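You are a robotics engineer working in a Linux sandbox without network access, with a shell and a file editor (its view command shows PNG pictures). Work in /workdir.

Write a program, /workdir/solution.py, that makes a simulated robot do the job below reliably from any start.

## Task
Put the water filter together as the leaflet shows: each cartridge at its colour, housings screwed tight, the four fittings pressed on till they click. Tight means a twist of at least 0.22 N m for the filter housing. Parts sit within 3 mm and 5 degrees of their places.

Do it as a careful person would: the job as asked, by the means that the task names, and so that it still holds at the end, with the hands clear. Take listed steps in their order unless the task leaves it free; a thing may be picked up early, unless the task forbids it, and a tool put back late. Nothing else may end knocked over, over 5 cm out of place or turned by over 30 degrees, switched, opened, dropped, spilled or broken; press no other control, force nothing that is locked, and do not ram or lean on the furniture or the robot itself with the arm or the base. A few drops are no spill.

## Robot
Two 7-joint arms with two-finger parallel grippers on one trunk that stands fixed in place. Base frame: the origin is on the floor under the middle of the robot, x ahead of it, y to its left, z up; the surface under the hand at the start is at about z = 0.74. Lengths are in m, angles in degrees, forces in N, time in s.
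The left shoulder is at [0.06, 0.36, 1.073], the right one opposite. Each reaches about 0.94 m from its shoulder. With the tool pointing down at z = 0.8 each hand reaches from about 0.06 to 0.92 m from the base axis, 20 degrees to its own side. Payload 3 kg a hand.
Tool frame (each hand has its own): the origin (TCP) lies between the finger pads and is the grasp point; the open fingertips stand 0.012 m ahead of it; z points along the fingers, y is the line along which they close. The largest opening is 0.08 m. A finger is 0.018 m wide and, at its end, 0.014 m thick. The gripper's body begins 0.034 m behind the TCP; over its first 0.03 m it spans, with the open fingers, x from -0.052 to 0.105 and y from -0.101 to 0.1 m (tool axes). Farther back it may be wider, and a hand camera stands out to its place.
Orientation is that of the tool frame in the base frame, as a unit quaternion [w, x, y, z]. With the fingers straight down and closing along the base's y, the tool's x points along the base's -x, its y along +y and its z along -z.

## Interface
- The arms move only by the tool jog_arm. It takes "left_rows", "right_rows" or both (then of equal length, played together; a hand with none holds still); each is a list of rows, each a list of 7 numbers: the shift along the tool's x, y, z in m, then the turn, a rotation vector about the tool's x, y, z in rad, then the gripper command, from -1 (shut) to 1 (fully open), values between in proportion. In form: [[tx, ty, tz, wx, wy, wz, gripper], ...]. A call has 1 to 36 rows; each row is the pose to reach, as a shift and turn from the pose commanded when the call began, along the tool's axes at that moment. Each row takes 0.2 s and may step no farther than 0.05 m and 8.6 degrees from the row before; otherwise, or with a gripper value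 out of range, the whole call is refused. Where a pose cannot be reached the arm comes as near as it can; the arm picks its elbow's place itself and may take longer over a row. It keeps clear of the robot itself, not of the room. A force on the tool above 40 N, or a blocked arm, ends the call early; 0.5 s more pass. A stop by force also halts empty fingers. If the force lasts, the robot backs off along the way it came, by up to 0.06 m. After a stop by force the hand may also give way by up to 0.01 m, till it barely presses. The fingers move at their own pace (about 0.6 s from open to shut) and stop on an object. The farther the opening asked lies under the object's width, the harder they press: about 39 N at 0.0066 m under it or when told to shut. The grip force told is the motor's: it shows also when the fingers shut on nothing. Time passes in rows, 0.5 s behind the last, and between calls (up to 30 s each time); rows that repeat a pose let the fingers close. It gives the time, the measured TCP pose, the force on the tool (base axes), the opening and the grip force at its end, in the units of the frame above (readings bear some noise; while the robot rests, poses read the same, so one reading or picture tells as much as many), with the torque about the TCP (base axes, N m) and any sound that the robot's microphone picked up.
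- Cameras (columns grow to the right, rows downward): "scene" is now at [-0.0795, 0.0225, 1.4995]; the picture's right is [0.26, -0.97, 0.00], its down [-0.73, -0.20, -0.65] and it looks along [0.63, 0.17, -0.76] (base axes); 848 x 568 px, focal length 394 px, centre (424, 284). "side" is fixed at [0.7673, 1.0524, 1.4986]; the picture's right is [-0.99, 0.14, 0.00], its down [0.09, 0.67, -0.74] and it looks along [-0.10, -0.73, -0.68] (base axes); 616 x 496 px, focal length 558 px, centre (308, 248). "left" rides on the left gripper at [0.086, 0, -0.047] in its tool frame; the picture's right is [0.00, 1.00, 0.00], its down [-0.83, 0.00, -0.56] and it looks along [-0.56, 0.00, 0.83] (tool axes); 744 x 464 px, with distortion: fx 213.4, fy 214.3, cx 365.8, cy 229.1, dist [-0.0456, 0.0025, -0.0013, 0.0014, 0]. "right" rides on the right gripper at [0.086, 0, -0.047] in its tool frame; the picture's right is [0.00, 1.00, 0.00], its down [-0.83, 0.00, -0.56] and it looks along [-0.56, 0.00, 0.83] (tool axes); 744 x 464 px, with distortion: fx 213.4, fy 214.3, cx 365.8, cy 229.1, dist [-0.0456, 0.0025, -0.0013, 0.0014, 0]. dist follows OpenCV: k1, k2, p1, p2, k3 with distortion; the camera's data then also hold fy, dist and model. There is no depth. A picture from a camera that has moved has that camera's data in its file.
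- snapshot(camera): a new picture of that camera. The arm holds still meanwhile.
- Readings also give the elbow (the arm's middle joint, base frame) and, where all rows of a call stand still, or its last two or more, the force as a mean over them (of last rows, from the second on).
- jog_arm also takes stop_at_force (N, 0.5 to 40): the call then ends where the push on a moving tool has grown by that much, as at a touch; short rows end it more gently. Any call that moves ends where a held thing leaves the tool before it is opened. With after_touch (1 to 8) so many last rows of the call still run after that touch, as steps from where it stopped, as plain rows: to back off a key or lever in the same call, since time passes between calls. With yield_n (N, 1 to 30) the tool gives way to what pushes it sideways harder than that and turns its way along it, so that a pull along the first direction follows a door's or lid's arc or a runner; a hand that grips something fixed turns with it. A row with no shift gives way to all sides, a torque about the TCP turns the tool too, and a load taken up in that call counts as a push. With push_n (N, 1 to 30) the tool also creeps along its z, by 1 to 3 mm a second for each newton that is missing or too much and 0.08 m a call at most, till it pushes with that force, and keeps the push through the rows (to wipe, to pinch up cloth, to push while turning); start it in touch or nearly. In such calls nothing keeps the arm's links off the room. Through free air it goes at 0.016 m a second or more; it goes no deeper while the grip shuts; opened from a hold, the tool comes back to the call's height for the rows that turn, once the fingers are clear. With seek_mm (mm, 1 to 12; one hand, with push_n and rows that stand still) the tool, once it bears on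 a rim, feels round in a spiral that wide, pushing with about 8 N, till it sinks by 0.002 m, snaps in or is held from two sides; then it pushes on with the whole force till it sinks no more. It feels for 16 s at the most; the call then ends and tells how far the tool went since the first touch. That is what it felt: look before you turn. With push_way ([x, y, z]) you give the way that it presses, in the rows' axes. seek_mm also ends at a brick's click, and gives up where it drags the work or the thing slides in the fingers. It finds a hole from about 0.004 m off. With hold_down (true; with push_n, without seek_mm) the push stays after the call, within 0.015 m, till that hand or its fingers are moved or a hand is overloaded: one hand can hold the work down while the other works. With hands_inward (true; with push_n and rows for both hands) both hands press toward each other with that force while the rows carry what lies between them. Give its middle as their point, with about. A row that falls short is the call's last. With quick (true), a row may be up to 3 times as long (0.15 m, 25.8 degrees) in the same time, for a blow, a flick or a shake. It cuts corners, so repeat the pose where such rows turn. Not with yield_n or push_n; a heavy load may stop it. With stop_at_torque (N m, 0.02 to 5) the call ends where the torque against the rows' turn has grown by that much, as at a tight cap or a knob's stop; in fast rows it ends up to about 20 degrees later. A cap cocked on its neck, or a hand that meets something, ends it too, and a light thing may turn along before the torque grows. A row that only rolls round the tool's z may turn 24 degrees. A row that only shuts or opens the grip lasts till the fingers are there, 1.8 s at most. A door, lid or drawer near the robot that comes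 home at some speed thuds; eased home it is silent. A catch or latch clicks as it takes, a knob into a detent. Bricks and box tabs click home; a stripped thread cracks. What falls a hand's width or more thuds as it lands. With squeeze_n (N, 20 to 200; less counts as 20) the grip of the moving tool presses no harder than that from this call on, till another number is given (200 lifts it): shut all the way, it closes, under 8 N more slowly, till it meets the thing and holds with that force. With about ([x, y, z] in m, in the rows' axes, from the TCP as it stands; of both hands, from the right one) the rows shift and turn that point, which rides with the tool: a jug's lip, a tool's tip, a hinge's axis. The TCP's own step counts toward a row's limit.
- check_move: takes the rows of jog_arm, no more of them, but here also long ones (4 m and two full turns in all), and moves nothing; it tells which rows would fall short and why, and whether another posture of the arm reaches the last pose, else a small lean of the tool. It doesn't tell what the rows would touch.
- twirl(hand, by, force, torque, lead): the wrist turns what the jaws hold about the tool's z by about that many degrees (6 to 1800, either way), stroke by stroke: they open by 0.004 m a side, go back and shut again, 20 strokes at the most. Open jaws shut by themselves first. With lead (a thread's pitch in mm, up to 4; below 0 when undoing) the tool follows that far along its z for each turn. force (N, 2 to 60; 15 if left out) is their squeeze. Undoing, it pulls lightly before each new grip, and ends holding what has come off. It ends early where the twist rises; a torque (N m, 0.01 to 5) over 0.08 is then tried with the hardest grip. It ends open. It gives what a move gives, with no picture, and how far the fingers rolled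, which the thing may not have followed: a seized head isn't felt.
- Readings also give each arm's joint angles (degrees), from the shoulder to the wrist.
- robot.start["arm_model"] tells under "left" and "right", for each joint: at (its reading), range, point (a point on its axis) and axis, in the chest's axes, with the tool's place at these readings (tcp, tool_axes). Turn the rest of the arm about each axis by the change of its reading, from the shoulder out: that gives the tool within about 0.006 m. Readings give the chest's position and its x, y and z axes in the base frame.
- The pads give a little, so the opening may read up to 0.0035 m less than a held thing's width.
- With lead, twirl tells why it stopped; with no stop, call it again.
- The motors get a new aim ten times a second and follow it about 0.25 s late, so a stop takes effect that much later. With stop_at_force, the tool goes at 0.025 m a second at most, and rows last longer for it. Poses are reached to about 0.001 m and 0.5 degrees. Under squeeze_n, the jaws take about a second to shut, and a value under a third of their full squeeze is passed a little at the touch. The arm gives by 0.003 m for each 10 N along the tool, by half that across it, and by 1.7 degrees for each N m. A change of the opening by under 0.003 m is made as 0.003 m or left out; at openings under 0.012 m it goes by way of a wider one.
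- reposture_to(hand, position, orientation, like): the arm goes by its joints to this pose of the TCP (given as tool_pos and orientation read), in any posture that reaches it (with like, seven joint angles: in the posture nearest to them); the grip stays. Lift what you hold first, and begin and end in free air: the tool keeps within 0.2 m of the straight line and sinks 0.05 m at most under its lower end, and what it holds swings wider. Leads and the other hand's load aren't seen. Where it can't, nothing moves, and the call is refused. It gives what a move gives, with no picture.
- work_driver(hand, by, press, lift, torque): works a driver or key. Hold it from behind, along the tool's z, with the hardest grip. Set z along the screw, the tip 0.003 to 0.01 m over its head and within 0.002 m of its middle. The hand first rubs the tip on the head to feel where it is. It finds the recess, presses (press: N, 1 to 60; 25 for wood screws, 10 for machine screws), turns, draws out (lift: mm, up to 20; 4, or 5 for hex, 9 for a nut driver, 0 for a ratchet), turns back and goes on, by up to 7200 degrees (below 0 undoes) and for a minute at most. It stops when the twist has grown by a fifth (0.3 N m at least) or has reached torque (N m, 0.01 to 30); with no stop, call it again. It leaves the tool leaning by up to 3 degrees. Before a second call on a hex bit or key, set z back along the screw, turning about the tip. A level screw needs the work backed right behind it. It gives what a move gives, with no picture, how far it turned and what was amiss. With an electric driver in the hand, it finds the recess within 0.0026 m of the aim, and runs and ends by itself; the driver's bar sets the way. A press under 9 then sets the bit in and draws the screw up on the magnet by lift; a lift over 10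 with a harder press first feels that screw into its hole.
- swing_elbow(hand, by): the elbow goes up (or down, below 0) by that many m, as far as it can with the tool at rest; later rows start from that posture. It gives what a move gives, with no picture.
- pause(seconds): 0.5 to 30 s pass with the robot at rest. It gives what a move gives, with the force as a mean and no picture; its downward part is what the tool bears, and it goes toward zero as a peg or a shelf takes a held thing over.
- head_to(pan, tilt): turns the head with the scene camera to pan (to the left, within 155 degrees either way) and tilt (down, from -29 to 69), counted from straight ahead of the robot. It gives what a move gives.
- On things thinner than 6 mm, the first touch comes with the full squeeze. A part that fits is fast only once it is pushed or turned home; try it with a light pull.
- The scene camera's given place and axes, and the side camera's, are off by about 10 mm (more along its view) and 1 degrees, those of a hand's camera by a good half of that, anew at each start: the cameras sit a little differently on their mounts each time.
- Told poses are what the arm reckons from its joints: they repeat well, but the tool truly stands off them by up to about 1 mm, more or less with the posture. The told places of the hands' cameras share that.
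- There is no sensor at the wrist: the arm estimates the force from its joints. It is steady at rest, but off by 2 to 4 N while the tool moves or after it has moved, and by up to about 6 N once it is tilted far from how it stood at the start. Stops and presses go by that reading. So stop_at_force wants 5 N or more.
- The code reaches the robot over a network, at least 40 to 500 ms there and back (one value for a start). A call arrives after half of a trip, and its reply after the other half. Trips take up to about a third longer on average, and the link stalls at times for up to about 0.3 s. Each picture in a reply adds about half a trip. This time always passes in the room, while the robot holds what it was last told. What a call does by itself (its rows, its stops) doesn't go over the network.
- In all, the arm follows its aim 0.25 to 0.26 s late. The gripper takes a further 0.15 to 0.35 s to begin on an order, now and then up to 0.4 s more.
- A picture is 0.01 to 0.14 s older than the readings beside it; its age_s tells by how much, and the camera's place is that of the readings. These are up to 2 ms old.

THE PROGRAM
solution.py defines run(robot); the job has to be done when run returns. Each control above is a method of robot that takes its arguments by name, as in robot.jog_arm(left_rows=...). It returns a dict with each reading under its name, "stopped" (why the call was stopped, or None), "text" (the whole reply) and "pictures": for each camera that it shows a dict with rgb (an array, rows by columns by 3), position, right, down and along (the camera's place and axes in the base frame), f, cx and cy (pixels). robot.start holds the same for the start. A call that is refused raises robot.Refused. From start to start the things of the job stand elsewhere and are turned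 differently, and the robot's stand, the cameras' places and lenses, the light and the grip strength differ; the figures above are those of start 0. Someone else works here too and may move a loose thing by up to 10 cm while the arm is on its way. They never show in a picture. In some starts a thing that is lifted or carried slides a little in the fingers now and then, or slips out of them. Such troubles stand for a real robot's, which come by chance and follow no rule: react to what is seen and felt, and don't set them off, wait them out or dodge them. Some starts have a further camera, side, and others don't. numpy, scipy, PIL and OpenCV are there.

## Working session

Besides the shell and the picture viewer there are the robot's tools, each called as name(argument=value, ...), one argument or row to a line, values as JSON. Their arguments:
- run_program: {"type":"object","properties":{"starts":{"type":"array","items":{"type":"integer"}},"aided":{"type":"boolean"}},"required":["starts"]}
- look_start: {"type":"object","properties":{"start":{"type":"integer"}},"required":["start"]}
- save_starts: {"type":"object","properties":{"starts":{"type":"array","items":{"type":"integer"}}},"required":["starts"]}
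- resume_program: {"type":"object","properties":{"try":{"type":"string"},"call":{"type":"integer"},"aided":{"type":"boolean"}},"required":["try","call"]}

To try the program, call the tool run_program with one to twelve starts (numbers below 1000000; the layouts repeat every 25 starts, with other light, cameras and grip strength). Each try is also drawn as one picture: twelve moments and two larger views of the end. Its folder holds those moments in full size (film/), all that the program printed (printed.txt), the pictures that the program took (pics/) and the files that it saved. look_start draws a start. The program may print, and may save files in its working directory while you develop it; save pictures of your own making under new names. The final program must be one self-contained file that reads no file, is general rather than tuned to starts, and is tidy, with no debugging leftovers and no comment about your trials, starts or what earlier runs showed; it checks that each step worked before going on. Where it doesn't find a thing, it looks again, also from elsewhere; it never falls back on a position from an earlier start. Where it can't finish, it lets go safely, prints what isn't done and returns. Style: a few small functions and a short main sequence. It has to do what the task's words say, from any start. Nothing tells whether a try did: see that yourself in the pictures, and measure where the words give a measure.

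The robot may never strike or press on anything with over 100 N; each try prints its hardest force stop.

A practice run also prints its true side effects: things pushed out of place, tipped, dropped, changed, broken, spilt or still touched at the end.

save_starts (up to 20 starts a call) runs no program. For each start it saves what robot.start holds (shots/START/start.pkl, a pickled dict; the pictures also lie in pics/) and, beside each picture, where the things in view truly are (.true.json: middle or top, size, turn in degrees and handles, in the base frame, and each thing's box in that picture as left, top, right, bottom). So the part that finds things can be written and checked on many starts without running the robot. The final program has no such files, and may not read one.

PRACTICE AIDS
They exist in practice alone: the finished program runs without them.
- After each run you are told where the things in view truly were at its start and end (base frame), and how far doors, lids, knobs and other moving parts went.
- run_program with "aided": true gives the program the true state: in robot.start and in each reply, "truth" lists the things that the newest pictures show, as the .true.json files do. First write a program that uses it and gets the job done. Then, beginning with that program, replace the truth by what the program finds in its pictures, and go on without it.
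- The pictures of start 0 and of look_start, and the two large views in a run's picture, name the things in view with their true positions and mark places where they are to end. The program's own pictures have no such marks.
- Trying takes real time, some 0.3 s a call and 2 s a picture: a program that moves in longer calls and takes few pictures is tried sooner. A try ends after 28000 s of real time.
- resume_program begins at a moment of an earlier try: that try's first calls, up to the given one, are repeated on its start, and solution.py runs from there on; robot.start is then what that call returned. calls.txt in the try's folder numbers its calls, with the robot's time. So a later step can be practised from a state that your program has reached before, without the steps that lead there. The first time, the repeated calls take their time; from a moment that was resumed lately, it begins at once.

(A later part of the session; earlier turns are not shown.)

```bash
cd /workdir && ls && wc -l src/* dev/* && cat src/a_arm.py && cat mk.sh
```

```text
dev
lf.sh
lg.sh
mk.sh
pics
runs
shots
solution.py
src
src_v1
start0
tmp
   146 src/a_arm.py
   125 src/b2_parts.py
   240 src/b_vision.py
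   265 src/c_plan.py
   214 src/d_find.py
   258 src/e_steps.py
    16 dev/d1.py
    13 dev/e1.py
    23 dev/e10.py
    14 dev/e11.py
    10 dev/e12.py
    20 dev/e13.py
    22 dev/e14.py
    11 dev/e15.py
    15 dev/e16.py
    35 dev/e2.py
    29 dev/e3.py
    14 dev/e4.py
    23 dev/e5.py
    16 dev/e6.py
    21 dev/e7.py
    21 dev/e8.py
    13 dev/e9.py
    24 dev/kin.py
    73 dev/lib0.py
    90 dev/log.py
     2 dev/state.py
    65 dev/vis0.py
    21 dev/x1.py
    15 dev/x2.py
    19 dev/x3.py
    19 dev/x_ring.py
  1892 total
"""Assembles the water filter with the left arm and its hand camera.

A pose is [x, y, z, azimuth, pitch]: the camera faces along the azimuth and the
fingers lean that way by the pitch, so the jaws always close level.
"""
import contextlib
import copy
import itertools
from dataclasses import dataclass

import cv2
import numpy as np
from scipy.linalg import block_diag
from scipy.ndimage import gaussian_filter1d
from scipy.spatial.transform import Rotation

UP = np.array([0.0, 0.0, 1.0])


class Trouble(Exception):
    """A step did not work."""


# ---------------------------------------------------------------- the arm

def unit(vector):
    return vector / (np.linalg.norm(vector, axis=-1, keepdims=True) + 1e-12)


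def turned(vector):
    return Rotation.from_rotvec(vector).as_matrix()


def heading(degrees):
    angle = np.radians(degrees)
    return np.stack([np.cos(angle), np.sin(angle), 0 * angle], -1)


def bearing(vector):
    return np.degrees(np.arctan2(vector[..., 1], vector[..., 0]))


def wrapped(degrees, middle=0):
    return (degrees - middle + 180) % 360 - 180 + middle


def tool_axes(pose):
    ahead, side, pitch = heading(pose[..., 3]), heading(pose[..., 3] + 90), np.radians(pose[..., 4:])
    along = ahead * np.sin(pitch) - UP * np.cos(pitch)
    return np.stack([np.cross(side, along), side, along], -1)


def pose_of(position, axes):
    azimuth = bearing(axes[..., 1]) - 90
    pitch = np.degrees(np.arctan2((axes[..., 2] * heading(azimuth)).sum(-1), -axes[..., 2, 2]))
    return np.concatenate([position, np.stack([azimuth, pitch], -1)], -1)


def lifted(pose, height):
    return pose + np.array([0, 0, height, 0, 0])


class Arm:
    """One arm. Rows count from the commanded pose, so that is tracked as `aim`."""

    def __init__(self, robot, side):
        self.robot, self.side, self.clicked = robot, side, False
        self.shoulder = np.array([0.06, 0.36 if side == "left" else -0.36, 1.073])
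        self.read(robot.start)
        self.aim, self.aim_axes, self.jaws = self.position, self.axes, 1.0

    def read(self, reply):
        w, x, y, z = reply[self.side + "_orientation"]
        self.axes = Rotation.from_quat([x, y, z, w]).as_matrix()
        self.position = np.array(reply[self.side + "_tool_pos"])
        self.width = reply[self.side + "_gripper_width"]
        self.stopped = reply.get("stopped")
        for line in reply.get("text", "").splitlines():
            if line.startswith("heard") and ("snap" in line or "pop" in line):
                self.clicked = line.rfind("snap") > line.rfind("pop")

    def unwound(self, pose):
        """The same pose, with the azimuth counted in the wrist's range."""
        middle = bearing(pose[:3] - self.shoulder) - 45
        return np.array([*pose[:3], wrapped(pose[3], middle), pose[4]])

    @property
    def pose(self):
        return self.unwound(pose_of(self.aim, self.aim_axes))

    def row(self, pose):
        turn = Rotation.from_matrix(self.aim_axes.T @ tool_axes(pose)).as_rotvec()
        return [*map(float, (pose[:3] - self.aim) @ self.aim_axes), *map(float, turn), self.jaws]

    def play(self, poses, **options):
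        """One call. The aim then follows the reading, by half where they nearly agree."""
        rows = {self.side + "_rows": [self.row(pose) for pose in poses]}
        self.read(self.robot.jog_arm(**rows, **options))
        goal, axes = poses[-1][:3], tool_axes(poses[-1])
        miss, tilt = self.position - goal, Rotation.from_matrix(self.axes @ axes.T).as_rotvec()
        share = 1.0 if self.stopped or np.linalg.norm(miss) > 0.0012 else 0.5
        if self.stopped and "stop_at_force" in options and np.linalg.norm(miss[:2]) < 0.004:
            miss, tilt = miss * UP, 0 * tilt  # a descent that ends at a touch stays aimed along its line
        self.aim, self.aim_axes = goal + share * miss, turned(share * tilt) @ axes

    def move(self, *goals, speed=0.18, spin=38, **options):
        """Goes through poses in straight lines; False if it was stopped on the way."""
        way = np.array([self.pose, *map(self.unwound, goals)])
        steps = np.abs(np.diff(way, axis=0))
        times = np.cumsum([0, *np.maximum(np.linalg.norm(steps[:, :3], axis=1) / speed, steps[:, 3:].sum(1) / spin)])
        ticks = np.linspace(0, times[-1], int(times[-1] / 0.2) + 2)[1:]
        poses = [*np.transpose([np.interp(ticks, times, column) for column in way.T]), way[-1]]
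        while poses:
            count = 20 if len(poses) > 22 else 22
            self.play(poses[:count], **options)
            poses = [] if self.stopped else poses[count:]
        return not self.stopped

    def go(self, *goals, **options):
        if not self.move(*goals, **options):
            raise Trouble(self.stopped)

    def grip(self, width, **options):
        self.jaws = float(np.clip(width / 0.04 - 1, -1, 1))
        self.play([self.pose], **options)
        return self.width


def box_points(*spans):
    """Points on the faces of a box, at most 12 mm apart."""
    points = np.array(list(itertools.product(*[np.linspace(a, b, int(abs(b - a) / 0.012) + 2) for a, b in spans])))
    return points[((points == points.min(0)) | (points == points.max(0))).any(1)]


def finger_points(width):
    half = np.vstack([box_points((-0.009, 0.009), (width / 2, width / 2 + 0.014), (-0.01, 0.012)),
                      box_points((-0.01, 0.01), (width / 2 + 0.015, width / 2 + 0.026), (-0.034, -0.02))])
    return np.vstack([half, half * [1, -1, 1]])


BODY = np.vstack([box_points((-0.021, 0.021), (-0.101, 0.101), (-0.07, -0.034)),
                  box_points((-0.03, 0.03), (-0.101, 0.101), (-0.11, -0.10)),
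                  box_points((-0.052, -0.025), (-0.017, 0.017), (-0.08, -0.043)),
                  box_points((0.072, 0.107), (-0.015, 0.015), (-0.08, -0.04)),
                  box_points((0.02, 0.08), (-0.015, 0.015), (-0.07, -0.06))])

#!/bin/bash
cd /workdir; cat src/a_arm.py src/b_vision.py src/b2_parts.py src/c_plan.py src/d_find.py src/e_steps.py "$@" > solution.py; python -c "import ast;ast.parse(open('solution.py').read())"; wc -l solution.py
```

```bash
cd /workdir && cat src/b_vision.py
```

```text
# ---------------------------------------------------------------- seeing

# Hues as log(R/G), log(G/B) after white balance.
HUES = {"yellow": (0.15, 1.13), "green": (-0.8, 0.57), "orange": (0.68, 1.1), "red": (1.4, 0.08),
        "rubber": (1.05, 0.3), "blue": (-0.68, -0.68)}
PAINTS = list(HUES) + ["black", "white", "dark", "steel"]
STEEL = PAINTS.index("steel")


def paint_maps(rgb):
    """How likely each pixel is to have each paint."""
    def hues(image):
        return -np.diff(np.log(image + 0.04), axis=-1)

    sample = rgb[::4, ::4].reshape(-1, 3)
    sample = sample[np.linalg.norm(hues(sample / 255) - 0.05, axis=-1) < 0.2]
    white = np.median(sample[sample[:, 1] >= np.percentile(sample[:, 1], 75)], 0)
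    hue, light = hues(rgb / white), (rgb / white).max(-1)
    maps = {"steel": np.exp(-(hue ** 2).sum(-1) / 0.2)}
    for name, centre in HUES.items():
        centre = np.float32(centre)
        deeper = np.maximum(hue @ centre / (centre @ centre), 1)
        maps[name] = np.exp(-((hue / deeper[..., None] - centre) ** 2).sum(-1) / 0.2)
    maps["black"] = np.clip((0.5 - light) / 0.25, 0, 1) * maps["steel"]
    maps["dark"] = np.clip(1.5 - 2 * light / (cv2.dilate(light, np.ones((15, 15))) + 0.01), 0, 1)
    maps["white"] = np.clip((light - 0.25) / 0.35, 0, 1) * maps["steel"] ** 2
    return np.stack([maps[name] for name in PAINTS]).astype(np.float32)


def streak_map(rgb):
    """The way that the brightness changes at each pixel, as a complex number of twice its angle."""
    down, right = np.gradient(np.log(rgb + 10), axis=(0, 1))
    slope = right + 1j * down
    return (slope ** 2).sum(-1) / ((np.abs(slope) ** 2).sum(-1) + 0.006)


class View:
    """A picture of the hand camera. `mount` is how far the camera stands off its told place."""

    def __init__(self, picture, arm, mount):
        self.rgb, self.mount = picture["rgb"].astype(np.float32), mount
        self.told = np.array(picture["position"])
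        self.told_axes = Rotation.from_matrix(np.c_[picture["right"], picture["down"], picture["along"]]).as_matrix()
        self.focal, self.centre = np.array([picture["f"], picture["fy"]]), np.array([picture["cx"], picture["cy"]])
        self.lens = picture["dist"]
        smooth = cv2.GaussianBlur(self.rgb, (0, 0), 0.7)
        self.paints, self.streaks = paint_maps(smooth), streak_map(smooth)
        self.free = np.pad(np.ones(np.array(smooth.shape[:2]) - 4, np.float32), 2)
        self.fingers = np.split(arm.position + finger_points(arm.width) @ arm.axes.T, 2)
        self.free = self.without([arm.position + BODY[BODY[:, 0] < 0.025] @ arm.axes.T]).free

    def without(self, clouds):
        """The same picture, less what these clouds of points cover."""
        view = copy.copy(self)
        view.free = self.free.copy()
        for points in clouds:
            if ((points - self.eye) @ self.told_axes[:, 2]).min() > 0:
                cv2.fillConvexPoly(view.free, cv2.convexHull(self.pixels(points).astype(np.int32)), 0)
        return view

    @property
    def eye(self):
        return self.told + self.told_axes @ self.mount[:3]

    def pixels(self, points):
        seen = (points - self.eye) @ (self.told_axes @ turned(self.mount[3:]))
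        x, y = np.moveaxis(seen[..., :2] / np.maximum(seen[..., 2:], 1e-3), -1, 0)
        k1, k2, p1, p2, k3 = self.lens
        r2 = np.minimum(x * x + y * y, 5)
        gain = 1 + r2 * (k1 + r2 * (k2 + r2 * k3))
        return np.stack([x * gain + 2 * p1 * x * y + p2 * (r2 + 2 * x * x),
                         y * gain + 2 * p2 * x * y + p1 * (r2 + 2 * y * y)], -1) * self.focal + self.centre

    def index(self, pixels):
        return tuple(np.clip(np.rint(pixels[..., k]), 0, self.free.shape[1 - k] - 1).astype(int) for k in (1, 0))

    def normals(self, edges):
        """The middle of each edge in the picture, and the way to its inside."""
        ends = self.pixels(edges)
        return ends.mean(-2), unit(ends[..., 1, :] - ends[..., 0, :])[..., ::-1] * [1, -1]

    def contrast(self, edges, paints, depth):
        """For each edge, how much more its inside has its paint than its outside; and whether it is in view."""
        middle, inward = self.normals(edges)
        reach = np.maximum(depth * self.focal[0] / np.linalg.norm(edges[..., 0, :] - self.eye, axis=-1), 1.5)
        inside, outside = (self.index(middle + sign * inward * reach[..., None]) for sign in (1, -1))
        contrast = self.paints[(paints, *inside)] - self.paints[(paints, *outside)]
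        if (paints == STEEL).any():  # it mirrors its surroundings, so its streaks tell more than its colour
            contrast = 0.4 * contrast + 0.6 * (self.streaks[self.index(middle)] * (inward @ [1, -1j]) ** 2).real
        seen = self.free[inside] * self.free[outside]
        return seen * contrast, seen

    def trace(self, edges, paints, window):
        """Finds each edge within so many pixels, to a fraction of a pixel."""
        middle, inward = self.normals(edges)
        steps = np.arange(-window - 2, window + 2.1, 0.5)
        line = (middle[:, None] + inward[:, None] * steps[:, None]).astype(np.float32)
        colours = cv2.remap(self.rgb, line[..., 0], line[..., 1], cv2.INTER_CUBIC)
        slope = gaussian_filter1d(np.linalg.norm(colours[:, 5:-3] - colours[:, 3:-5], axis=-1), 1, axis=1)
        paint, free = self.paints[(paints[:, None], *self.index(line))], self.free[self.index(line)]
        gain = (paint[:, 8:] - paint[:, :-8] + 0.3 * (paints[:, None] == STEEL)) * free[:, 8:] * free[:, :-8]
        each = np.arange(len(line))
        best = np.clip((slope * (gain > 0.2)).argmax(1), 1, slope.shape[1] - 2)
        before, peak, after = (slope[each, best + k] for k in (-1, 0, 1))
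        shift = steps[best + 4] + 0.25 * (before - after) / np.minimum(before - 2 * peak + after, -1e-6)
        found = (gain[each, best] > 0.2) & (peak > 4) & (peak >= before) & (peak >= after)
        return middle + inward * shift[:, None], inward * found[:, None]


class Shape:
    """Cylinders (paint, one end, other end, radius) and flat marks (paint, line anticlockwise round it)."""

    def __init__(self, cylinders, marks=()):
        self.cylinders = cylinders
        paints, starts, ends, radii = zip(*cylinders)
        self.paints = np.array([PAINTS.index(paint) if paint else -1 for paint in paints])
        self.starts, self.radii, spans = np.array(starts, float), np.array(radii), np.subtract(ends, starts)
        self.ways, self.lengths = unit(spans), np.linalg.norm(spans, axis=1)
        rims, cores = [], []
        for start, span, way, radius in zip(self.starts, spans, self.ways, radii):
            across, count = unit(np.cross(way, [0.3, 1, 0.1])), int(np.clip(radius / 0.0005, 8, 40))
            spokes = turned(np.arange(count)[:, None] * way * 2 * np.pi / count) @ across
            rims += [np.c_[end + radius * spokes, np.cross(way, spokes)] for end in (start, start + span)]
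            count = int(np.clip(span @ way / 0.003, 1, 20))
            cores += [[*(start + span * (k + 0.5) / count), *way, radius] for k in range(count)]
        self.rims, self.cores = np.vstack(rims), np.array(cores)
        self.marks = [(edge, PAINTS.index(paint)) for paint, line in marks for edge in zip(line, line[1:])]

    def paint_at(self, eye, points):
        """The paint that the ray from the eye through each point meets first."""
        rays, offsets = (points - eye)[:, None], eye - self.starts
        climb, level = (rays * self.ways).sum(-1) + 1e-12, (offsets * self.ways).sum(-1)
        rays, offsets = rays - climb[..., None] * self.ways, offsets - level[:, None] * self.ways
        a, b = (rays ** 2).sum(-1) + 1e-12, (rays * offsets).sum(-1)
        root = np.sqrt(np.maximum(b * b - a * ((offsets ** 2).sum(-1) - self.radii ** 2), 0))
        caps = np.array([-level / climb, (self.lengths - level) / climb])
        enter, leave = np.maximum((-b - root) / a, caps.min(0)), np.minimum((root - b) / a, caps.max(0))
        enter[enter >= leave] = np.inf
        return np.where(np.isfinite(enter).any(1), self.paints[enter.argmin(1)], -1)

    def outline(self, eye):
        """Seen from a point of its own frame: short edges that run anticlockwise round a paint, and that paint."""
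        core, way, radius = self.cores[:, :3], self.cores[:, 3:6], self.cores[:, 6:]
        side = np.cross(core - eye, way)
        sine = np.minimum(radius / (np.linalg.norm(side, axis=1, keepdims=True) + 1e-9), 1)
        near, wide = core + radius * sine * np.cross(unit(side), way), radius * unit(side) * np.sqrt(1 - sine ** 2)
        points, ways = np.hsplit(np.vstack([self.rims, np.c_[near + wide, way], np.c_[near - wide, way]]), 2)
        inward = np.cross(ways, unit(points - eye))
        left, right = (self.paint_at(eye, points + sign * 0.0002 * unit(inward)) for sign in (1, -1))
        keep = np.tile((left != right) & (np.linalg.norm(inward, axis=1) > 0.2), 2) & (np.r_[left, right] >= 0)
        edges = points[:, None] + ways[:, None] * [[-0.0005], [0.0005]]
        edges, paints = zip(*zip(np.r_[edges, edges[:, ::-1]][keep], np.r_[left, right][keep]), *self.marks)
        return np.array(edges), np.array(paints)


def place_axes(place):
    """A place is [x, y, z, yaw, tilt x, tilt y]: the thing is turned about its own axis, then tipped."""
    return turned(np.radians(place[..., [4, 5, 3]] * [1, 1, 0])) @ turned(UP * np.radians(place[..., 3:4]))


def placed(points, place):
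    """From a thing's frame to the robot's."""
    return place[:3] + points @ place_axes(place).T


def support(views, shape, places, depth=0.0012, every=1, least_seen=0.6):
    """How well the pictures bear out a thing at each of these places, from 0 to about 0.8."""
    places = np.atleast_2d(places)
    axes, sums = place_axes(places), np.zeros((2, len(places)))
    for view in views:
        eyes = np.einsum("ni,nij->nj", view.eye - places[:, :3], axes)
        sides = np.rint(unit(eyes) * 4) @ [1, 10, 100]
        for side in np.unique(sides):
            same = np.flatnonzero(sides == side)
            edges, paints = shape.outline(eyes[same].mean(0))
            for some in np.array_split(same, len(same) // 2000 + 1):
                moved = places[some, None, None, :3] + edges[::every] @ axes[some, None].swapaxes(-1, -2)
                sums[:, some] += np.mean(view.contrast(moved, paints[::every], depth), -1)
    return sums[0] / np.maximum(sums[1], least_seen)


def refine(views, shape, place, freedom, windows=(5, 3, 2, 1.5), mount_spread=np.zeros(6)):
    """Fits a place to the edges in the pictures; with mount_spread, the camera's mount as well.

    `freedom` is how far off each number of the place may be, or rows of changes that are as likely.
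    """
    mount = views[0].mount
    values = np.r_[place, mount]
    steps = block_diag(np.diag(freedom) if np.ndim(freedom) == 1 else freedom, np.diag(mount_spread))
    steps = steps[steps.any(1)]
    offset = np.r_[np.zeros(6), mount] @ np.linalg.pinv(steps)

    def misses(values):
        mount[:] = values[6:]
        return np.concatenate([((view.pixels(placed(own, values[:6])).mean(1) - found) * inward).sum(1)
                               for view, own, (found, inward) in traced])

    for window in windows:
        traced = []
        for view in views:
            own, paints = shape.outline((view.eye - values[:3]) @ place_axes(values))
            traced.append((view, own, view.trace(placed(own, values[:6]), paints, window)))
        miss, change = misses(values), np.zeros(len(steps))
        slopes = np.array([(misses(values + 0.01 * step) - miss) / 0.01 for step in steps])
        for scale in np.linspace(window, max(0.4, window / 4), 6):
            weighted = slopes / (1 + ((miss + change @ slopes) / scale) ** 2)
            change = -np.linalg.solve(weighted @ slopes.T + np.eye(len(steps)), weighted @ miss + offset)
        values, offset = values + change @ steps, offset + change
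        mount[:] = values[6:]
    return values[:6]


def grid(middle, reach, step):
    steps = np.arange(-reach, reach + 1e-6, step)
    return middle[:2] + np.stack(np.meshgrid(steps, steps), -1).reshape(-1, 2)


def search(views, kind, spots, postures):
    """Tries a thing in these postures at these spots; yields the best places."""
    spots, places = np.pad(spots, ((0, 0), (0, 4))), [np.zeros((0, 6))]
    for view in views:
        close, found = spots[np.linalg.norm(spots[:, :2] - view.eye[:2], axis=1) < 0.5], []
        for posture, axes in zip(postures, place_axes(postures)):
            near = close + posture
            for paint, point in kind.marks:
                pixels = view.index(view.pixels(near[:, :3] + axes @ point))
                near = near[view.paints[PAINTS.index(paint)][pixels] * view.free[pixels] > 0.3]
            found.append(near[::len(near) * len(postures) // 400000 + 1])
        found = np.vstack(found)
        if len(found):
            places.append(found[np.argsort(-support([view], kind.shape, found, kind.grain, 7))[:600]])
    places = np.unique(np.vstack(places), axis=0)
    scores = support(views, kind.shape, places, kind.grain, 2, 0.8) if len(places) else []
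    while len(places) and scores.max() > 0.08:
        best = places[scores.argmax()]
        yield best
        apart = np.linalg.norm(places[:, :2] - best[:2], axis=1) > 0.016
        places, scores = places[apart], scores[apart]
```

```bash
cd /workdir && cat src/b2_parts.py src/c_plan.py
```

```text
# ---------------------------------------------------------------- the parts

def stack(*layers, at=(0, 0)):
    return [(paint, [*at, low], [*at, high], radius) for paint, low, high, radius in layers]


def pipe(paint, line, radius):
    return [(paint, start, end, radius) for start, end in zip(line, line[1:])]


def circle(x, y, z, radius):
    return [x, y, z] + radius * heading(np.linspace(0, 360, 21))


def rectangle(paint, x, y, z, half_x, half_y):
    corners = [x, y, z] + np.array([[1, 1, 0], [-1, 1, 0], [-1, -1, 0], [1, -1, 0]]) * [half_x, half_y, 0]
    return [(paint, np.linspace(a, b, int(np.clip(np.linalg.norm(b - a) / 0.004, 5, 14)))[1:-1])
            for a, b in zip(corners, np.roll(corners, -1, 0))]


def grips(pitches, turns, point, width):
    """Ways to take an upright part: azimuth from its x axis, pitch, the TCP in its frame, its width there."""
    return [(turn, pitch, *point, width) for turn in turns for pitch in pitches]


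def side_grips(turns, point, width, shy=0.008):
    """Ways to take a part that lies on its side, `shy` of its axis so that the fingertips clear the table."""
    return [grip for turn in turns for grip in grips([35, 40, 45, 50, 90], [turn], point - shy * heading(turn), width)]


@dataclass(eq=False)
class Kind:
    name: str
    shape: Shape
    marks: list  # (paint, point) that a search starts from
    least: float  # support that counts as seen
    rest: float  # height of its frame over the table as it is laid out
    posts: list  # (x, radius, top) of upright cylinders that cover it
    grips: list = None
    play: float = 0.014  # how much wider than the part the jaws open to take it
    entry: float = 0.014  # how far above its seat it begins to engage
    keyed: bool = False  # whether its yaw matters
    grain: float = 0.002  # the step of a search
    stemmed: bool = False  # whether it stands in a holder
    lean: float = 0  # how far it then tips towards its x

    def shape_at(self, place):
        hidden = self.stemmed and tilt_of(place) < 15
        return Shape(stack((None, 0, 0.0138, 0.0105)) + self.shape.cylinders[1:]) if hidden else self.shape

    def standing(self, z, yaws=range(0, 360, 12)):
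        return np.array([[0, 0, z, yaw, *self.lean * heading(yaw + 90)[:2]] for yaw in (yaws if self.keyed else [0])])

    def resting(self, levels, tilts, step=6):
        """Its places when tipped by these angles, with its middle over the origin and its lowest point at a level."""
        places = [np.r_[0, 0, 0, way + turn, tilt * heading(way + 90)[:2]] for tilt in tilts
                  for way in (range(0, 360, step) if tilt or self.keyed else [0])
                  for turn in ((90, -90) if tilt and self.keyed else [0])]
        return np.array([place - [*cloud.mean(0)[:2], cloud[:, 2].min() - level, 0, 0, 0]
                         for place, cloud in zip(places, map(self.cloud, places)) for level in levels])

    def cloud(self, place):
        return placed(self.shape.rims[::2, :3], place)


# The base's frame: origin on its top at the middle collar, x to the inlet end, y to the labels.
COLLARS = {"green": -0.088, "yellow": 0.088, "black": 0.0}
DRAIN, INLET, TAP, OUTLET = (0.158, 0.0237), (0.158, -0.0223), (-0.162, 0.0238), (-0.162, -0.022)
LEANS = range(-50, 56, 5)
BEND = 0.0132 * heading(np.linspace(180, 90, 4))[:, [0, 2, 1]]
ARCH = np.vstack([[0, 0, 0.0338], [0.0132, 0, 0.0876] + BEND, [0.024, 0, 0.0876] + BEND[::-1] * [-1, 1, 1],
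                  [0.0372, 0, 0.0783]])

BASE = Kind("base", Shape(
    stack(("red", 0, 0.0127, 0.0101), (None, 0, 0.0128, 0.0049), at=DRAIN)
    + stack(("blue", 0, 0.0127, 0.0101), (None, 0, 0.0128, 0.0049), at=INLET),
    [("orange", circle(*TAP, 0, 0.0107)), ("black", circle(*OUTLET, 0.0128, 0.005)),
     *rectangle("white", -0.004, 0.0004, -0.0015, 0.184, 0.0477),
     *[side for paint, x in COLLARS.items() for side in rectangle(paint, x, 0.0378, 0, 0.0239, 0.0049)]]),
    [(paint, [x, 0.0378, 0]) for paint, x in COLLARS.items()], 0.17, 0.034,
    [(x, 0.05, 0) for x in np.linspace(-0.15, 0.15, 9)], keyed=True, grain=0.003)
SEAL = Kind("seal", Shape(pipe("rubber", 0.0262 * heading(np.linspace(0, 360, 31)), 0.0023)),
            [("rubber", [0.0262, 0, 0]), ("rubber", [-0.013, 0.0227, 0])], 0.25, 0.0183, [(0, 0.0285, 0.0023)],
            grips([0], [0], (0, 0.0253, 0.0103), 0.0046)
            + [(0, lean, -0.008 * np.sin(np.radians(lean)), 0.0253 * side, 0.008 * np.cos(np.radians(lean)), 0.0046)
               for lean in (-45, -30, -15, 15, 30, 45) for side in (1, -1)], play=0.0085, entry=0.0148)
CARTRIDGES = {paint: Kind(
    paint + " cartridge", Shape(stack(("white", 0.0008, 0.008, 0.019), (paint, 0.008, 0.082, 0.0185),
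                                      ("white", 0.082, 0.0892, 0.019), ("black", 0.0007, 0.0893, 0.0042))),
    [(paint, [0, 0, 0.016]), (paint, [0, 0, 0.028])], 0.22, 0, [(0, 0.019, 0.09)],
    grips(range(-20, 21, 5), [0], (0, 0, 0.074), 0.0376) + grips(range(25, 51, 5), [0], (0, 0, 0.08), 0.0376)
    + grips([50], [0], (-0.005, 0, 0.083), 0.0376) + grips([90], [0], (0, 0, 0.045), 0.0376), play=0.02, entry=0.016)
    for paint in COLLARS}
HOUSING = Kind("housing", Shape(stack(("blue", 0.0013, 0.0132, 0.0285), (None, 0.0132, 0.0882, 0.0271),
                                      ("blue", 0.0882, 0.0906, 0.0274), ("blue", 0.0906, 0.1071, 0.0169))),
               [("blue", [0, y, 0.103]) for y in (-0.008, 0.008)], 0.15, 0, [(0, 0.0285, 0.096), (0, 0.018, 0.108)],
               grips([0], [0], (0, 0, 0.079), 0.0543) + grips(range(10, 51, 5), [0], (0, 0, 0.083), 0.0543)
               + grips([90], [0], (-0.002, 0, 0.06), 0.0543), play=0.02, entry=0.087, grain=0.0025)
STOPPER = Kind("stopper", Shape(stack(("red", 0.0008, 0.014, 0.0047), ("red", 0.014, 0.0264, 0.0086))),
               [("red", [0, 0, 0.02])], 0.3, 0.0085, [(0, 0.0086, 0.027)],
               grips(LEANS, [0], (0, 0, 0.0305), 0.0165) + side_grips([0], (0, 0, 0.026), 0.0165), stemmed=True)
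ELBOW = Kind("elbow", Shape(stack(("blue", 0.0005, 0.014, 0.0047), ("blue", 0.014, 0.0332, 0.009),
                                  ("blue", 0.0332, 0.036, 0.0061)) + pipe("blue", [[0, 0, 0.026], [0.0195, 0, 0.026]], 0.0064)),
             [("blue", [0, 0, 0.026]), ("blue", [0.015, 0, 0.026])], 0.25, 0.008, [(0, 0.009, 0.036), (0.013, 0.007, 0.033)],
             grips(LEANS, [90, -90], (0.0055, 0, 0.031), 0.0281) + grips(LEANS, [0, 180], (0.002, 0, 0.031), 0.0175)
             + side_grips([90, -90], (0.0055, 0, 0.03), 0.0281), keyed=True, stemmed=True)
KNOB = Kind("knob", Shape(stack(("orange", 0.0003, 0.0177, 0.0123), ("orange", 0.0177, 0.0188, 0.011))),
            [("orange", [0, 0, 0.012])], 0.3, 0.0085, [(0, 0.0123, 0.019)],
            grips(range(-30, 31, 5), [0], (0, 0, 0.018), 0.024) + side_grips([0], (0, 0, 0.017), 0.024, 0.005))
SPOUT = Kind("spout", Shape(stack(("steel", 0, 0.0143, 0.0045), ("steel", 0.0143, 0.0338, 0.0095)) + pipe("steel", ARCH, 0.0053)),
             [("steel", point) for point in ARCH[[0, 1, 4, 8]]], 0.14, 0.008,
             [(x, 0.0075, 0.108) for x in (0, 0.013, 0.026, 0.039)],
             grips(LEANS, [0, 180], (0.014, 0, 0.098), 0.0101) + side_grips([90, -90], (0, 0, 0.058), 0.0101),
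             play=0.022, keyed=True, stemmed=True, lean=6)
FITTINGS = {KNOB: -0.0775, STOPPER: -0.0275, ELBOW: 0.0275, SPOUT: 0.0875}  # where they stand along their board
BOARD = Kind("board", Shape([hole for x in (-0.0275, 0.0275) for hole in stack(("dark", 0.0139, 0.014, 0.005), at=(x, 0))]),
             [("dark", [x, 0, 0.014]) for x in (-0.0275, 0.0275)], 0.5, 0.008, [], keyed=True)

# The leaflet's steps: each part with its seat [x, y, z, yaw] in the base's frame.
LEAFLET = [[(SEAL, [x, 0, 0.002, 0]) for x in COLLARS.values()],
           [(CARTRIDGES[paint], [x, 0, 0, 0]) for paint, x in COLLARS.items()],
           [(HOUSING, [x, 0, 0.004, 0]) for x in COLLARS.values()],
           [(STOPPER, [*DRAIN, 0, 0])], [(ELBOW, [*INLET, 0, 90])], [(KNOB, [*TAP, 0, 0])], [(SPOUT, [*OUTLET, 0, 90])]]


# ---------------------------------------------------------------- what is known

TABLE = 0.74


@dataclass(eq=False)
class Part:
    kind: Kind
    place: np.ndarray = None  # where it was last seen or left
    home: np.ndarray = None  # where it was laid out
    seat: list = None
    lost: bool = False
    touched: bool = False
    fitted: bool = False


@dataclass
class Load:
    """The part in the hand, with its origin and axes in the tool's frame, where it was taken and how wide."""
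    part: Part
    origin: np.ndarray
    axes: np.ndarray
    source: np.ndarray
    width: float

    def place(self, arm):
        axes = arm.axes @ self.axes
        tilt = Rotation.align_vectors([axes[:, 2]], [UP])[0]
        yaw = bearing(tilt.inv().apply(axes[:, 0]))
        return np.array([*arm.position + arm.axes @ self.origin, yaw, *tilt.as_rotvec(degrees=True)[:2]])

    def pose_for(self, place):
        pose = pose_of(place[:3], place_axes(place) @ self.axes.T)
        return pose - [*tool_axes(pose) @ self.origin, 0, 0]


class Job:
    """The arm, its camera and the scene. `bench` is the base's first place, which tells where the leaflets stand."""

    def __init__(self, robot):
        self.robot, self.arm, self.mount = robot, Arm(robot, "left"), np.zeros(6)
        self.parts, self.table = [Part(kind) for kind, _ in sum(LEAFLET, [])], TABLE
        self.base = self.bench = self.load = None

    def look(self):
        return View(self.robot.snapshot(camera="left")["pictures"]["left"], self.arm, self.mount)

    def over_base(self, pose):
        return np.array([*placed(np.array(pose[:3]), self.base), self.base[3] + pose[3], pose[4]])

    def seat(self, part):
        return np.array([*self.over_base([*part.seat, 0]), 0])

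    def target(self, part):
        """Where the hand lets a part go: a seal is laid on top of its collar."""
        return self.seat(part) + [0, 0, SEAL.entry * (part.kind is SEAL), 0, 0, 0]

    def loose(self, but=None):
        return [part for part in self.parts
                if part is not but and part.place is not None and not (part.fitted or part.lost)]

    def posts(self, but):
        """Upright cylinders (x, y, radius, top) round the base, the boards and all parts but one."""
        posts = posts_of(BASE, self.base)
        for x, y in {(x, y) for _, (x, y, _, _) in sum(LEAFLET, [])} - {but and tuple(but.seat[:2])}:
            posts.append((*placed(np.array([x, y, 0]), self.base)[:2], 0.0105 if y else 0.027, self.base[2] + 0.015))
        for part in self.parts:
            if part.kind.rest and part.home is not None:
                posts.append((*part.home[:2], 0.042, self.table + 0.008))
                posts += [(*part.home[:2], part.kind.posts[0][1], self.table + 0.016)] * part.touched
            if part.fitted:
                posts += posts_of(part.kind, self.seat(part))
        return posts + [post for part in self.loose(but) for post in posts_of(part.kind, part.place)]


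def tilt_of(place):
    return np.hypot(*place[4:])


def facing(place, yaw):
    return np.array([*place[:3], yaw, *place[4:]])


def posts_of(kind, place):
    lean = abs(np.sin(np.radians(tilt_of(place))))
    return [(x, y, radius, z + radius * lean) for offset, radius, top in kind.posts for x, y, z in
            placed(np.linspace([offset, 0, top], [offset, 0, 0], 1 + int(lean * top / 0.008)), place)]


# ---------------------------------------------------------------- planning

AZIMUTHS = np.arange(-180, 180, 10)
RELEASE = 0.005  # how much the jaws open to let a part go
LINK = 0.053  # radius of the wrist's links


def hand_at(poses, points):
    return poses[:, None, :3] + points @ tool_axes(poses).swapaxes(1, 2)


def links_at(arm, poses):
    """Points in the last links of the arm: first the wrist, last the forearm, which bulges to one side."""
    along, tcp = tool_axes(poses)[:, :, 2], poses[:, :3]
    flange = tcp - 0.207 * along
    side = unit(np.cross(arm.shoulder - flange, along))
    wrist = flange + 0.088 * np.cross(along, side)
    forearm = wrist + 0.11 * unit(arm.shoulder - wrist)
    return np.stack([wrist, flange, tcp - 0.14 * along, wrist + 0.085 * side, forearm, forearm + 0.075 * side], 1)


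def clearance(job, points, posts):
    """Least distance of each set of points from the table and from upright cylinders."""
    least = (points[..., 2] - job.table).min(-1)
    for x, y, radius, top in posts:
        out, over = np.hypot(points[..., 0] - x, points[..., 1] - y) - radius, points[..., 2] - top
        distance = np.where((out > 0) & (over > 0), np.hypot(out, over), np.maximum(out, over))
        least = np.minimum(least, distance.min(-1))
    return least


def leaflet_costs(job, poses):
    """Keeps the hand off the leaflets behind the base: one stands upright, the one at the inlet end leans back."""
    points = np.concatenate([poses[:, None, :3], hand_at(poses, BODY[::3]), links_at(job.arm, poses)], 1)
    x, y, z = np.moveaxis((points - job.bench[:3]) @ place_axes(job.bench), -1, 0)
    room = np.maximum(y + 0.1 - 0.06 * np.abs(x) + 0.7 * z * (x > 0.05), z - 0.235)
    room[:, -6:] -= LINK
    return np.maximum(np.minimum(room[:, 0] - 0.042, 0.02) - room.min(1), 0) ** 2 * 1e4


def pose_costs(job, poses, part, width):
    """How awkward each pose is with this part: little room, little reach to spare, much lean."""
    shoulder, links = job.arm.shoulder, links_at(job.arm, poses)
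    posts = [post for post in job.posts(part) if np.linalg.norm(post[:2] - poses[0, :2]) < 0.35]
    room = np.minimum.reduce([clearance(job, hand_at(poses, BODY), posts), clearance(job, links, posts) - LINK,
                              2.5 * clearance(job, hand_at(poses, finger_points(width)), posts) + 0.004])
    spare = 0.7194 - np.linalg.norm(links[:, 0] - shoulder, axis=1)
    roll = np.abs(wrapped(poses[:, 3] - bearing(poses[:, :3] - shoulder) + 45))
    costs = (np.maximum(0.025 - room, 0) ** 2 * 2e4 + np.maximum(0.02 - spare, 0) * 100 + leaflet_costs(job, poses)
             + np.abs(poses[:, 4]) / 25 + roll / 200 + np.maximum(roll - 120, 0) / 10)
    return np.where((room > 0.002) & (spare > 0.001) & (roll < 150), costs, np.inf)


def in_hand(grip):
    """The origin and the axes that a part has in the tool's frame with a grip."""
    axes = tool_axes(np.r_[0, 0, 0, grip[:2]]).T
    return -axes @ grip[2:5], axes


def grasp_poses(places, grip):
    """The poses for a grip on a part at these places, and by how much the level jaws miss its slant."""
    origin, axes = in_hand(grip)
    wanted = place_axes(places) @ axes.T
    poses = pose_of(places[..., :3], wanted)
    poses[..., :3] -= tool_axes(poses) @ origin
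    return poses, np.abs(wanted[..., 2, 1])


def grip_costs(job, part, place, play):
    """The cost of each grip on a part at a place, and the yaw that the part then has."""
    yaws = np.array([place[3]]) if part.kind.keyed else AZIMUTHS + bearing(place[4:])
    places = np.array([facing(place, yaw) for yaw in yaws])
    costs = np.full((len(part.kind.grips), len(yaws)), np.inf)
    for row, grip in zip(costs, np.array(part.kind.grips)):
        poses, slant = grasp_poses(places, grip)
        fair = (slant < 0.35) & (np.abs(poses[:, 4]) < 60)
        if fair.any():
            row[fair] = pose_costs(job, poses[fair], part, grip[5] + play) + 100 * slant[fair] ** 2
    return costs.min(1), yaws[costs.argmin(1)]


def spare_places(job, part):
    """Where a part can be set down to be gripped anew: in a free holder, or where a tall part has stood."""
    kind, places = part.kind, []
    if kind in (ELBOW, SPOUT):
        holder = part.home[:3] - (FITTINGS[kind] - FITTINGS[STOPPER]) * heading(part.home[3] - 90)
        places += [np.r_[point, yaw, 0, 0] for yaw in AZIMUTHS for point in (holder, placed(np.r_[OUTLET, 0.002], job.base))]
    spots = [other.home for other in job.parts if other.touched and not other.kind.rest]
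    spots += [part.place] * bool(part.place[2] < job.table + 0.03 and tilt_of(part.place) > 45)
    tilts = [0] * (kind not in (STOPPER, ELBOW, SPOUT)) + [90] * bool(tilt_of(part.place) > 45)
    posts = job.posts(part)
    for spot, posture in itertools.product(spots, kind.resting([job.table], tilts, 30)):
        place = posture + [*spot[:2], 0, 0, 0, 0]
        if clearance(job, kind.cloud(place) * [1, 1, 0] + UP * (job.table + 0.004), posts) > 0.003:
            places.append(place)
    return places


@dataclass
class Plan:
    grip: np.ndarray
    pick_yaw: float
    spot: np.ndarray  # where the part goes; None for its seat
    put_yaw: float

    def pick(self, part):
        return grasp_poses(part.place if part.kind.keyed else facing(part.place, self.pick_yaw), self.grip)[0]

    def put(self, job, part):
        place = job.target(part) if self.spot is None else self.spot
        return place if part.kind.keyed else facing(place, self.put_yaw)


def plan(job, part):
    """Chooses the grip, and where the part goes with it: to its seat, or to a place on the way there."""
    pick, pick_yaws = grip_costs(job, part, part.place, part.kind.play)
    if part.kind is SEAL and tilt_of(part.place) < 10 and np.isfinite(pick[0]):
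        pick[1:] = np.inf
    puts, spots = [grip_costs(job, part, job.target(part), RELEASE)], [None]
    if (pick + puts[0][0]).min() > 14 and part.kind is not SEAL:
        spots += spare_places(job, part)
        puts += [grip_costs(job, part, spot, part.kind.play) for spot in spots[1:]]
    put, put_yaws = np.swapaxes(puts, 0, 1)
    onward = np.r_[0, np.full(len(spots) - 1, np.inf)]
    for _ in range(2):
        onward = np.minimum(onward, 6 + (put + (put + onward[:, None]).min(0)).min(1))
    costs = pick + put + onward[:, None]
    spot, grip = np.unravel_index(costs.argmin(), costs.shape)
    if np.isinf(costs.min()):
        raise Trouble("the hand finds no room")
    return Plan(np.array(part.kind.grips[grip]), pick_yaws[grip], spots[spot], put_yaws[spot, grip])


def safe_heights(job, way):
    """The least height of each pose: a load is carried low, an empty hand goes over everything."""
    load, points = job.load, np.vstack([BODY[::2], finger_points(job.arm.width)])
    if not load:
        return way[:, 2] + job.table + 0.15 - hand_at(way, points)[..., 2].min(1)
    points = hand_at(way, np.vstack([points, load.origin + load.part.kind.cloud(np.zeros(6)) @ load.axes.T]))
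    girth = np.r_[np.zeros(points.shape[1]), [LINK] * 6]
    x, y, z = np.moveaxis(np.concatenate([points, links_at(job.arm, way)], 1), -1, 0)
    ground = np.full(z.shape, job.table + 0.004)
    for post_x, post_y, radius, top in job.posts(load.part):
        ground[(np.hypot(x - post_x, y - post_y) < radius + girth + 0.012) & (ground < top)] = top
    return way[:, 2] + (ground + 0.02 + girth - z).max(1)


def course(job, start, goal, *bends):
    """Poses from start to goal that pass over all that stands on the way, and the cost of going there."""
    corners = np.array([start[:2], *bends, goal[:2]])
    marks = np.cumsum([0, *np.linalg.norm(np.diff(corners, axis=0), axis=1) + 1e-6])
    length = marks[-1] + 0.002 * np.abs(goal - start)[3:].sum()
    shares = np.linspace(0, 1, int(length / 0.01) + 2)
    way = start + shares[:, None] * (goal - start)
    way[:, :2] = np.transpose([np.interp(shares * marks[-1], marks, column) for column in corners.T])
    heights = safe_heights(job, way)
    heights[[0, -1]] = np.maximum(heights[[0, -1]], [start[2], goal[2]])
    way[:, 2] = (heights - 2 * length * np.abs(shares - shares[:, None])).max(1)
    worry = leaflet_costs(job, way).mean() if job.bench is not None else 0
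    return way, length * (way[:, 2].mean() - job.table + 0.01 * worry)


def travel(job, goal):
    """Goes to a pose, round or over whatever stands on the way."""
    arm, start, goal = job.arm, job.arm.pose, job.arm.unwound(goal)
    pace = dict(speed=0.1, spin=30) if job.load else {}
    if np.abs(goal - start) @ [1, 1, 0, 0.002, 0.002] > 0.02:
        detours = [] if job.bench is None else [start[:2] + 0.1 * heading(job.bench[3] + turn)[:2] for turn in range(0, 181, 30)]
        way, _ = min([course(job, start, goal)] + [course(job, start, goal, bend) for bend in detours], key=lambda pair: pair[1])
        if way[0, 2] > start[2] + 0.002:
            arm.go(way[0], **pace)
        arm.go(*way, **pace)
    if np.abs(goal - arm.pose).max() > 0.0005:
        arm.go(goal, **pace)
```

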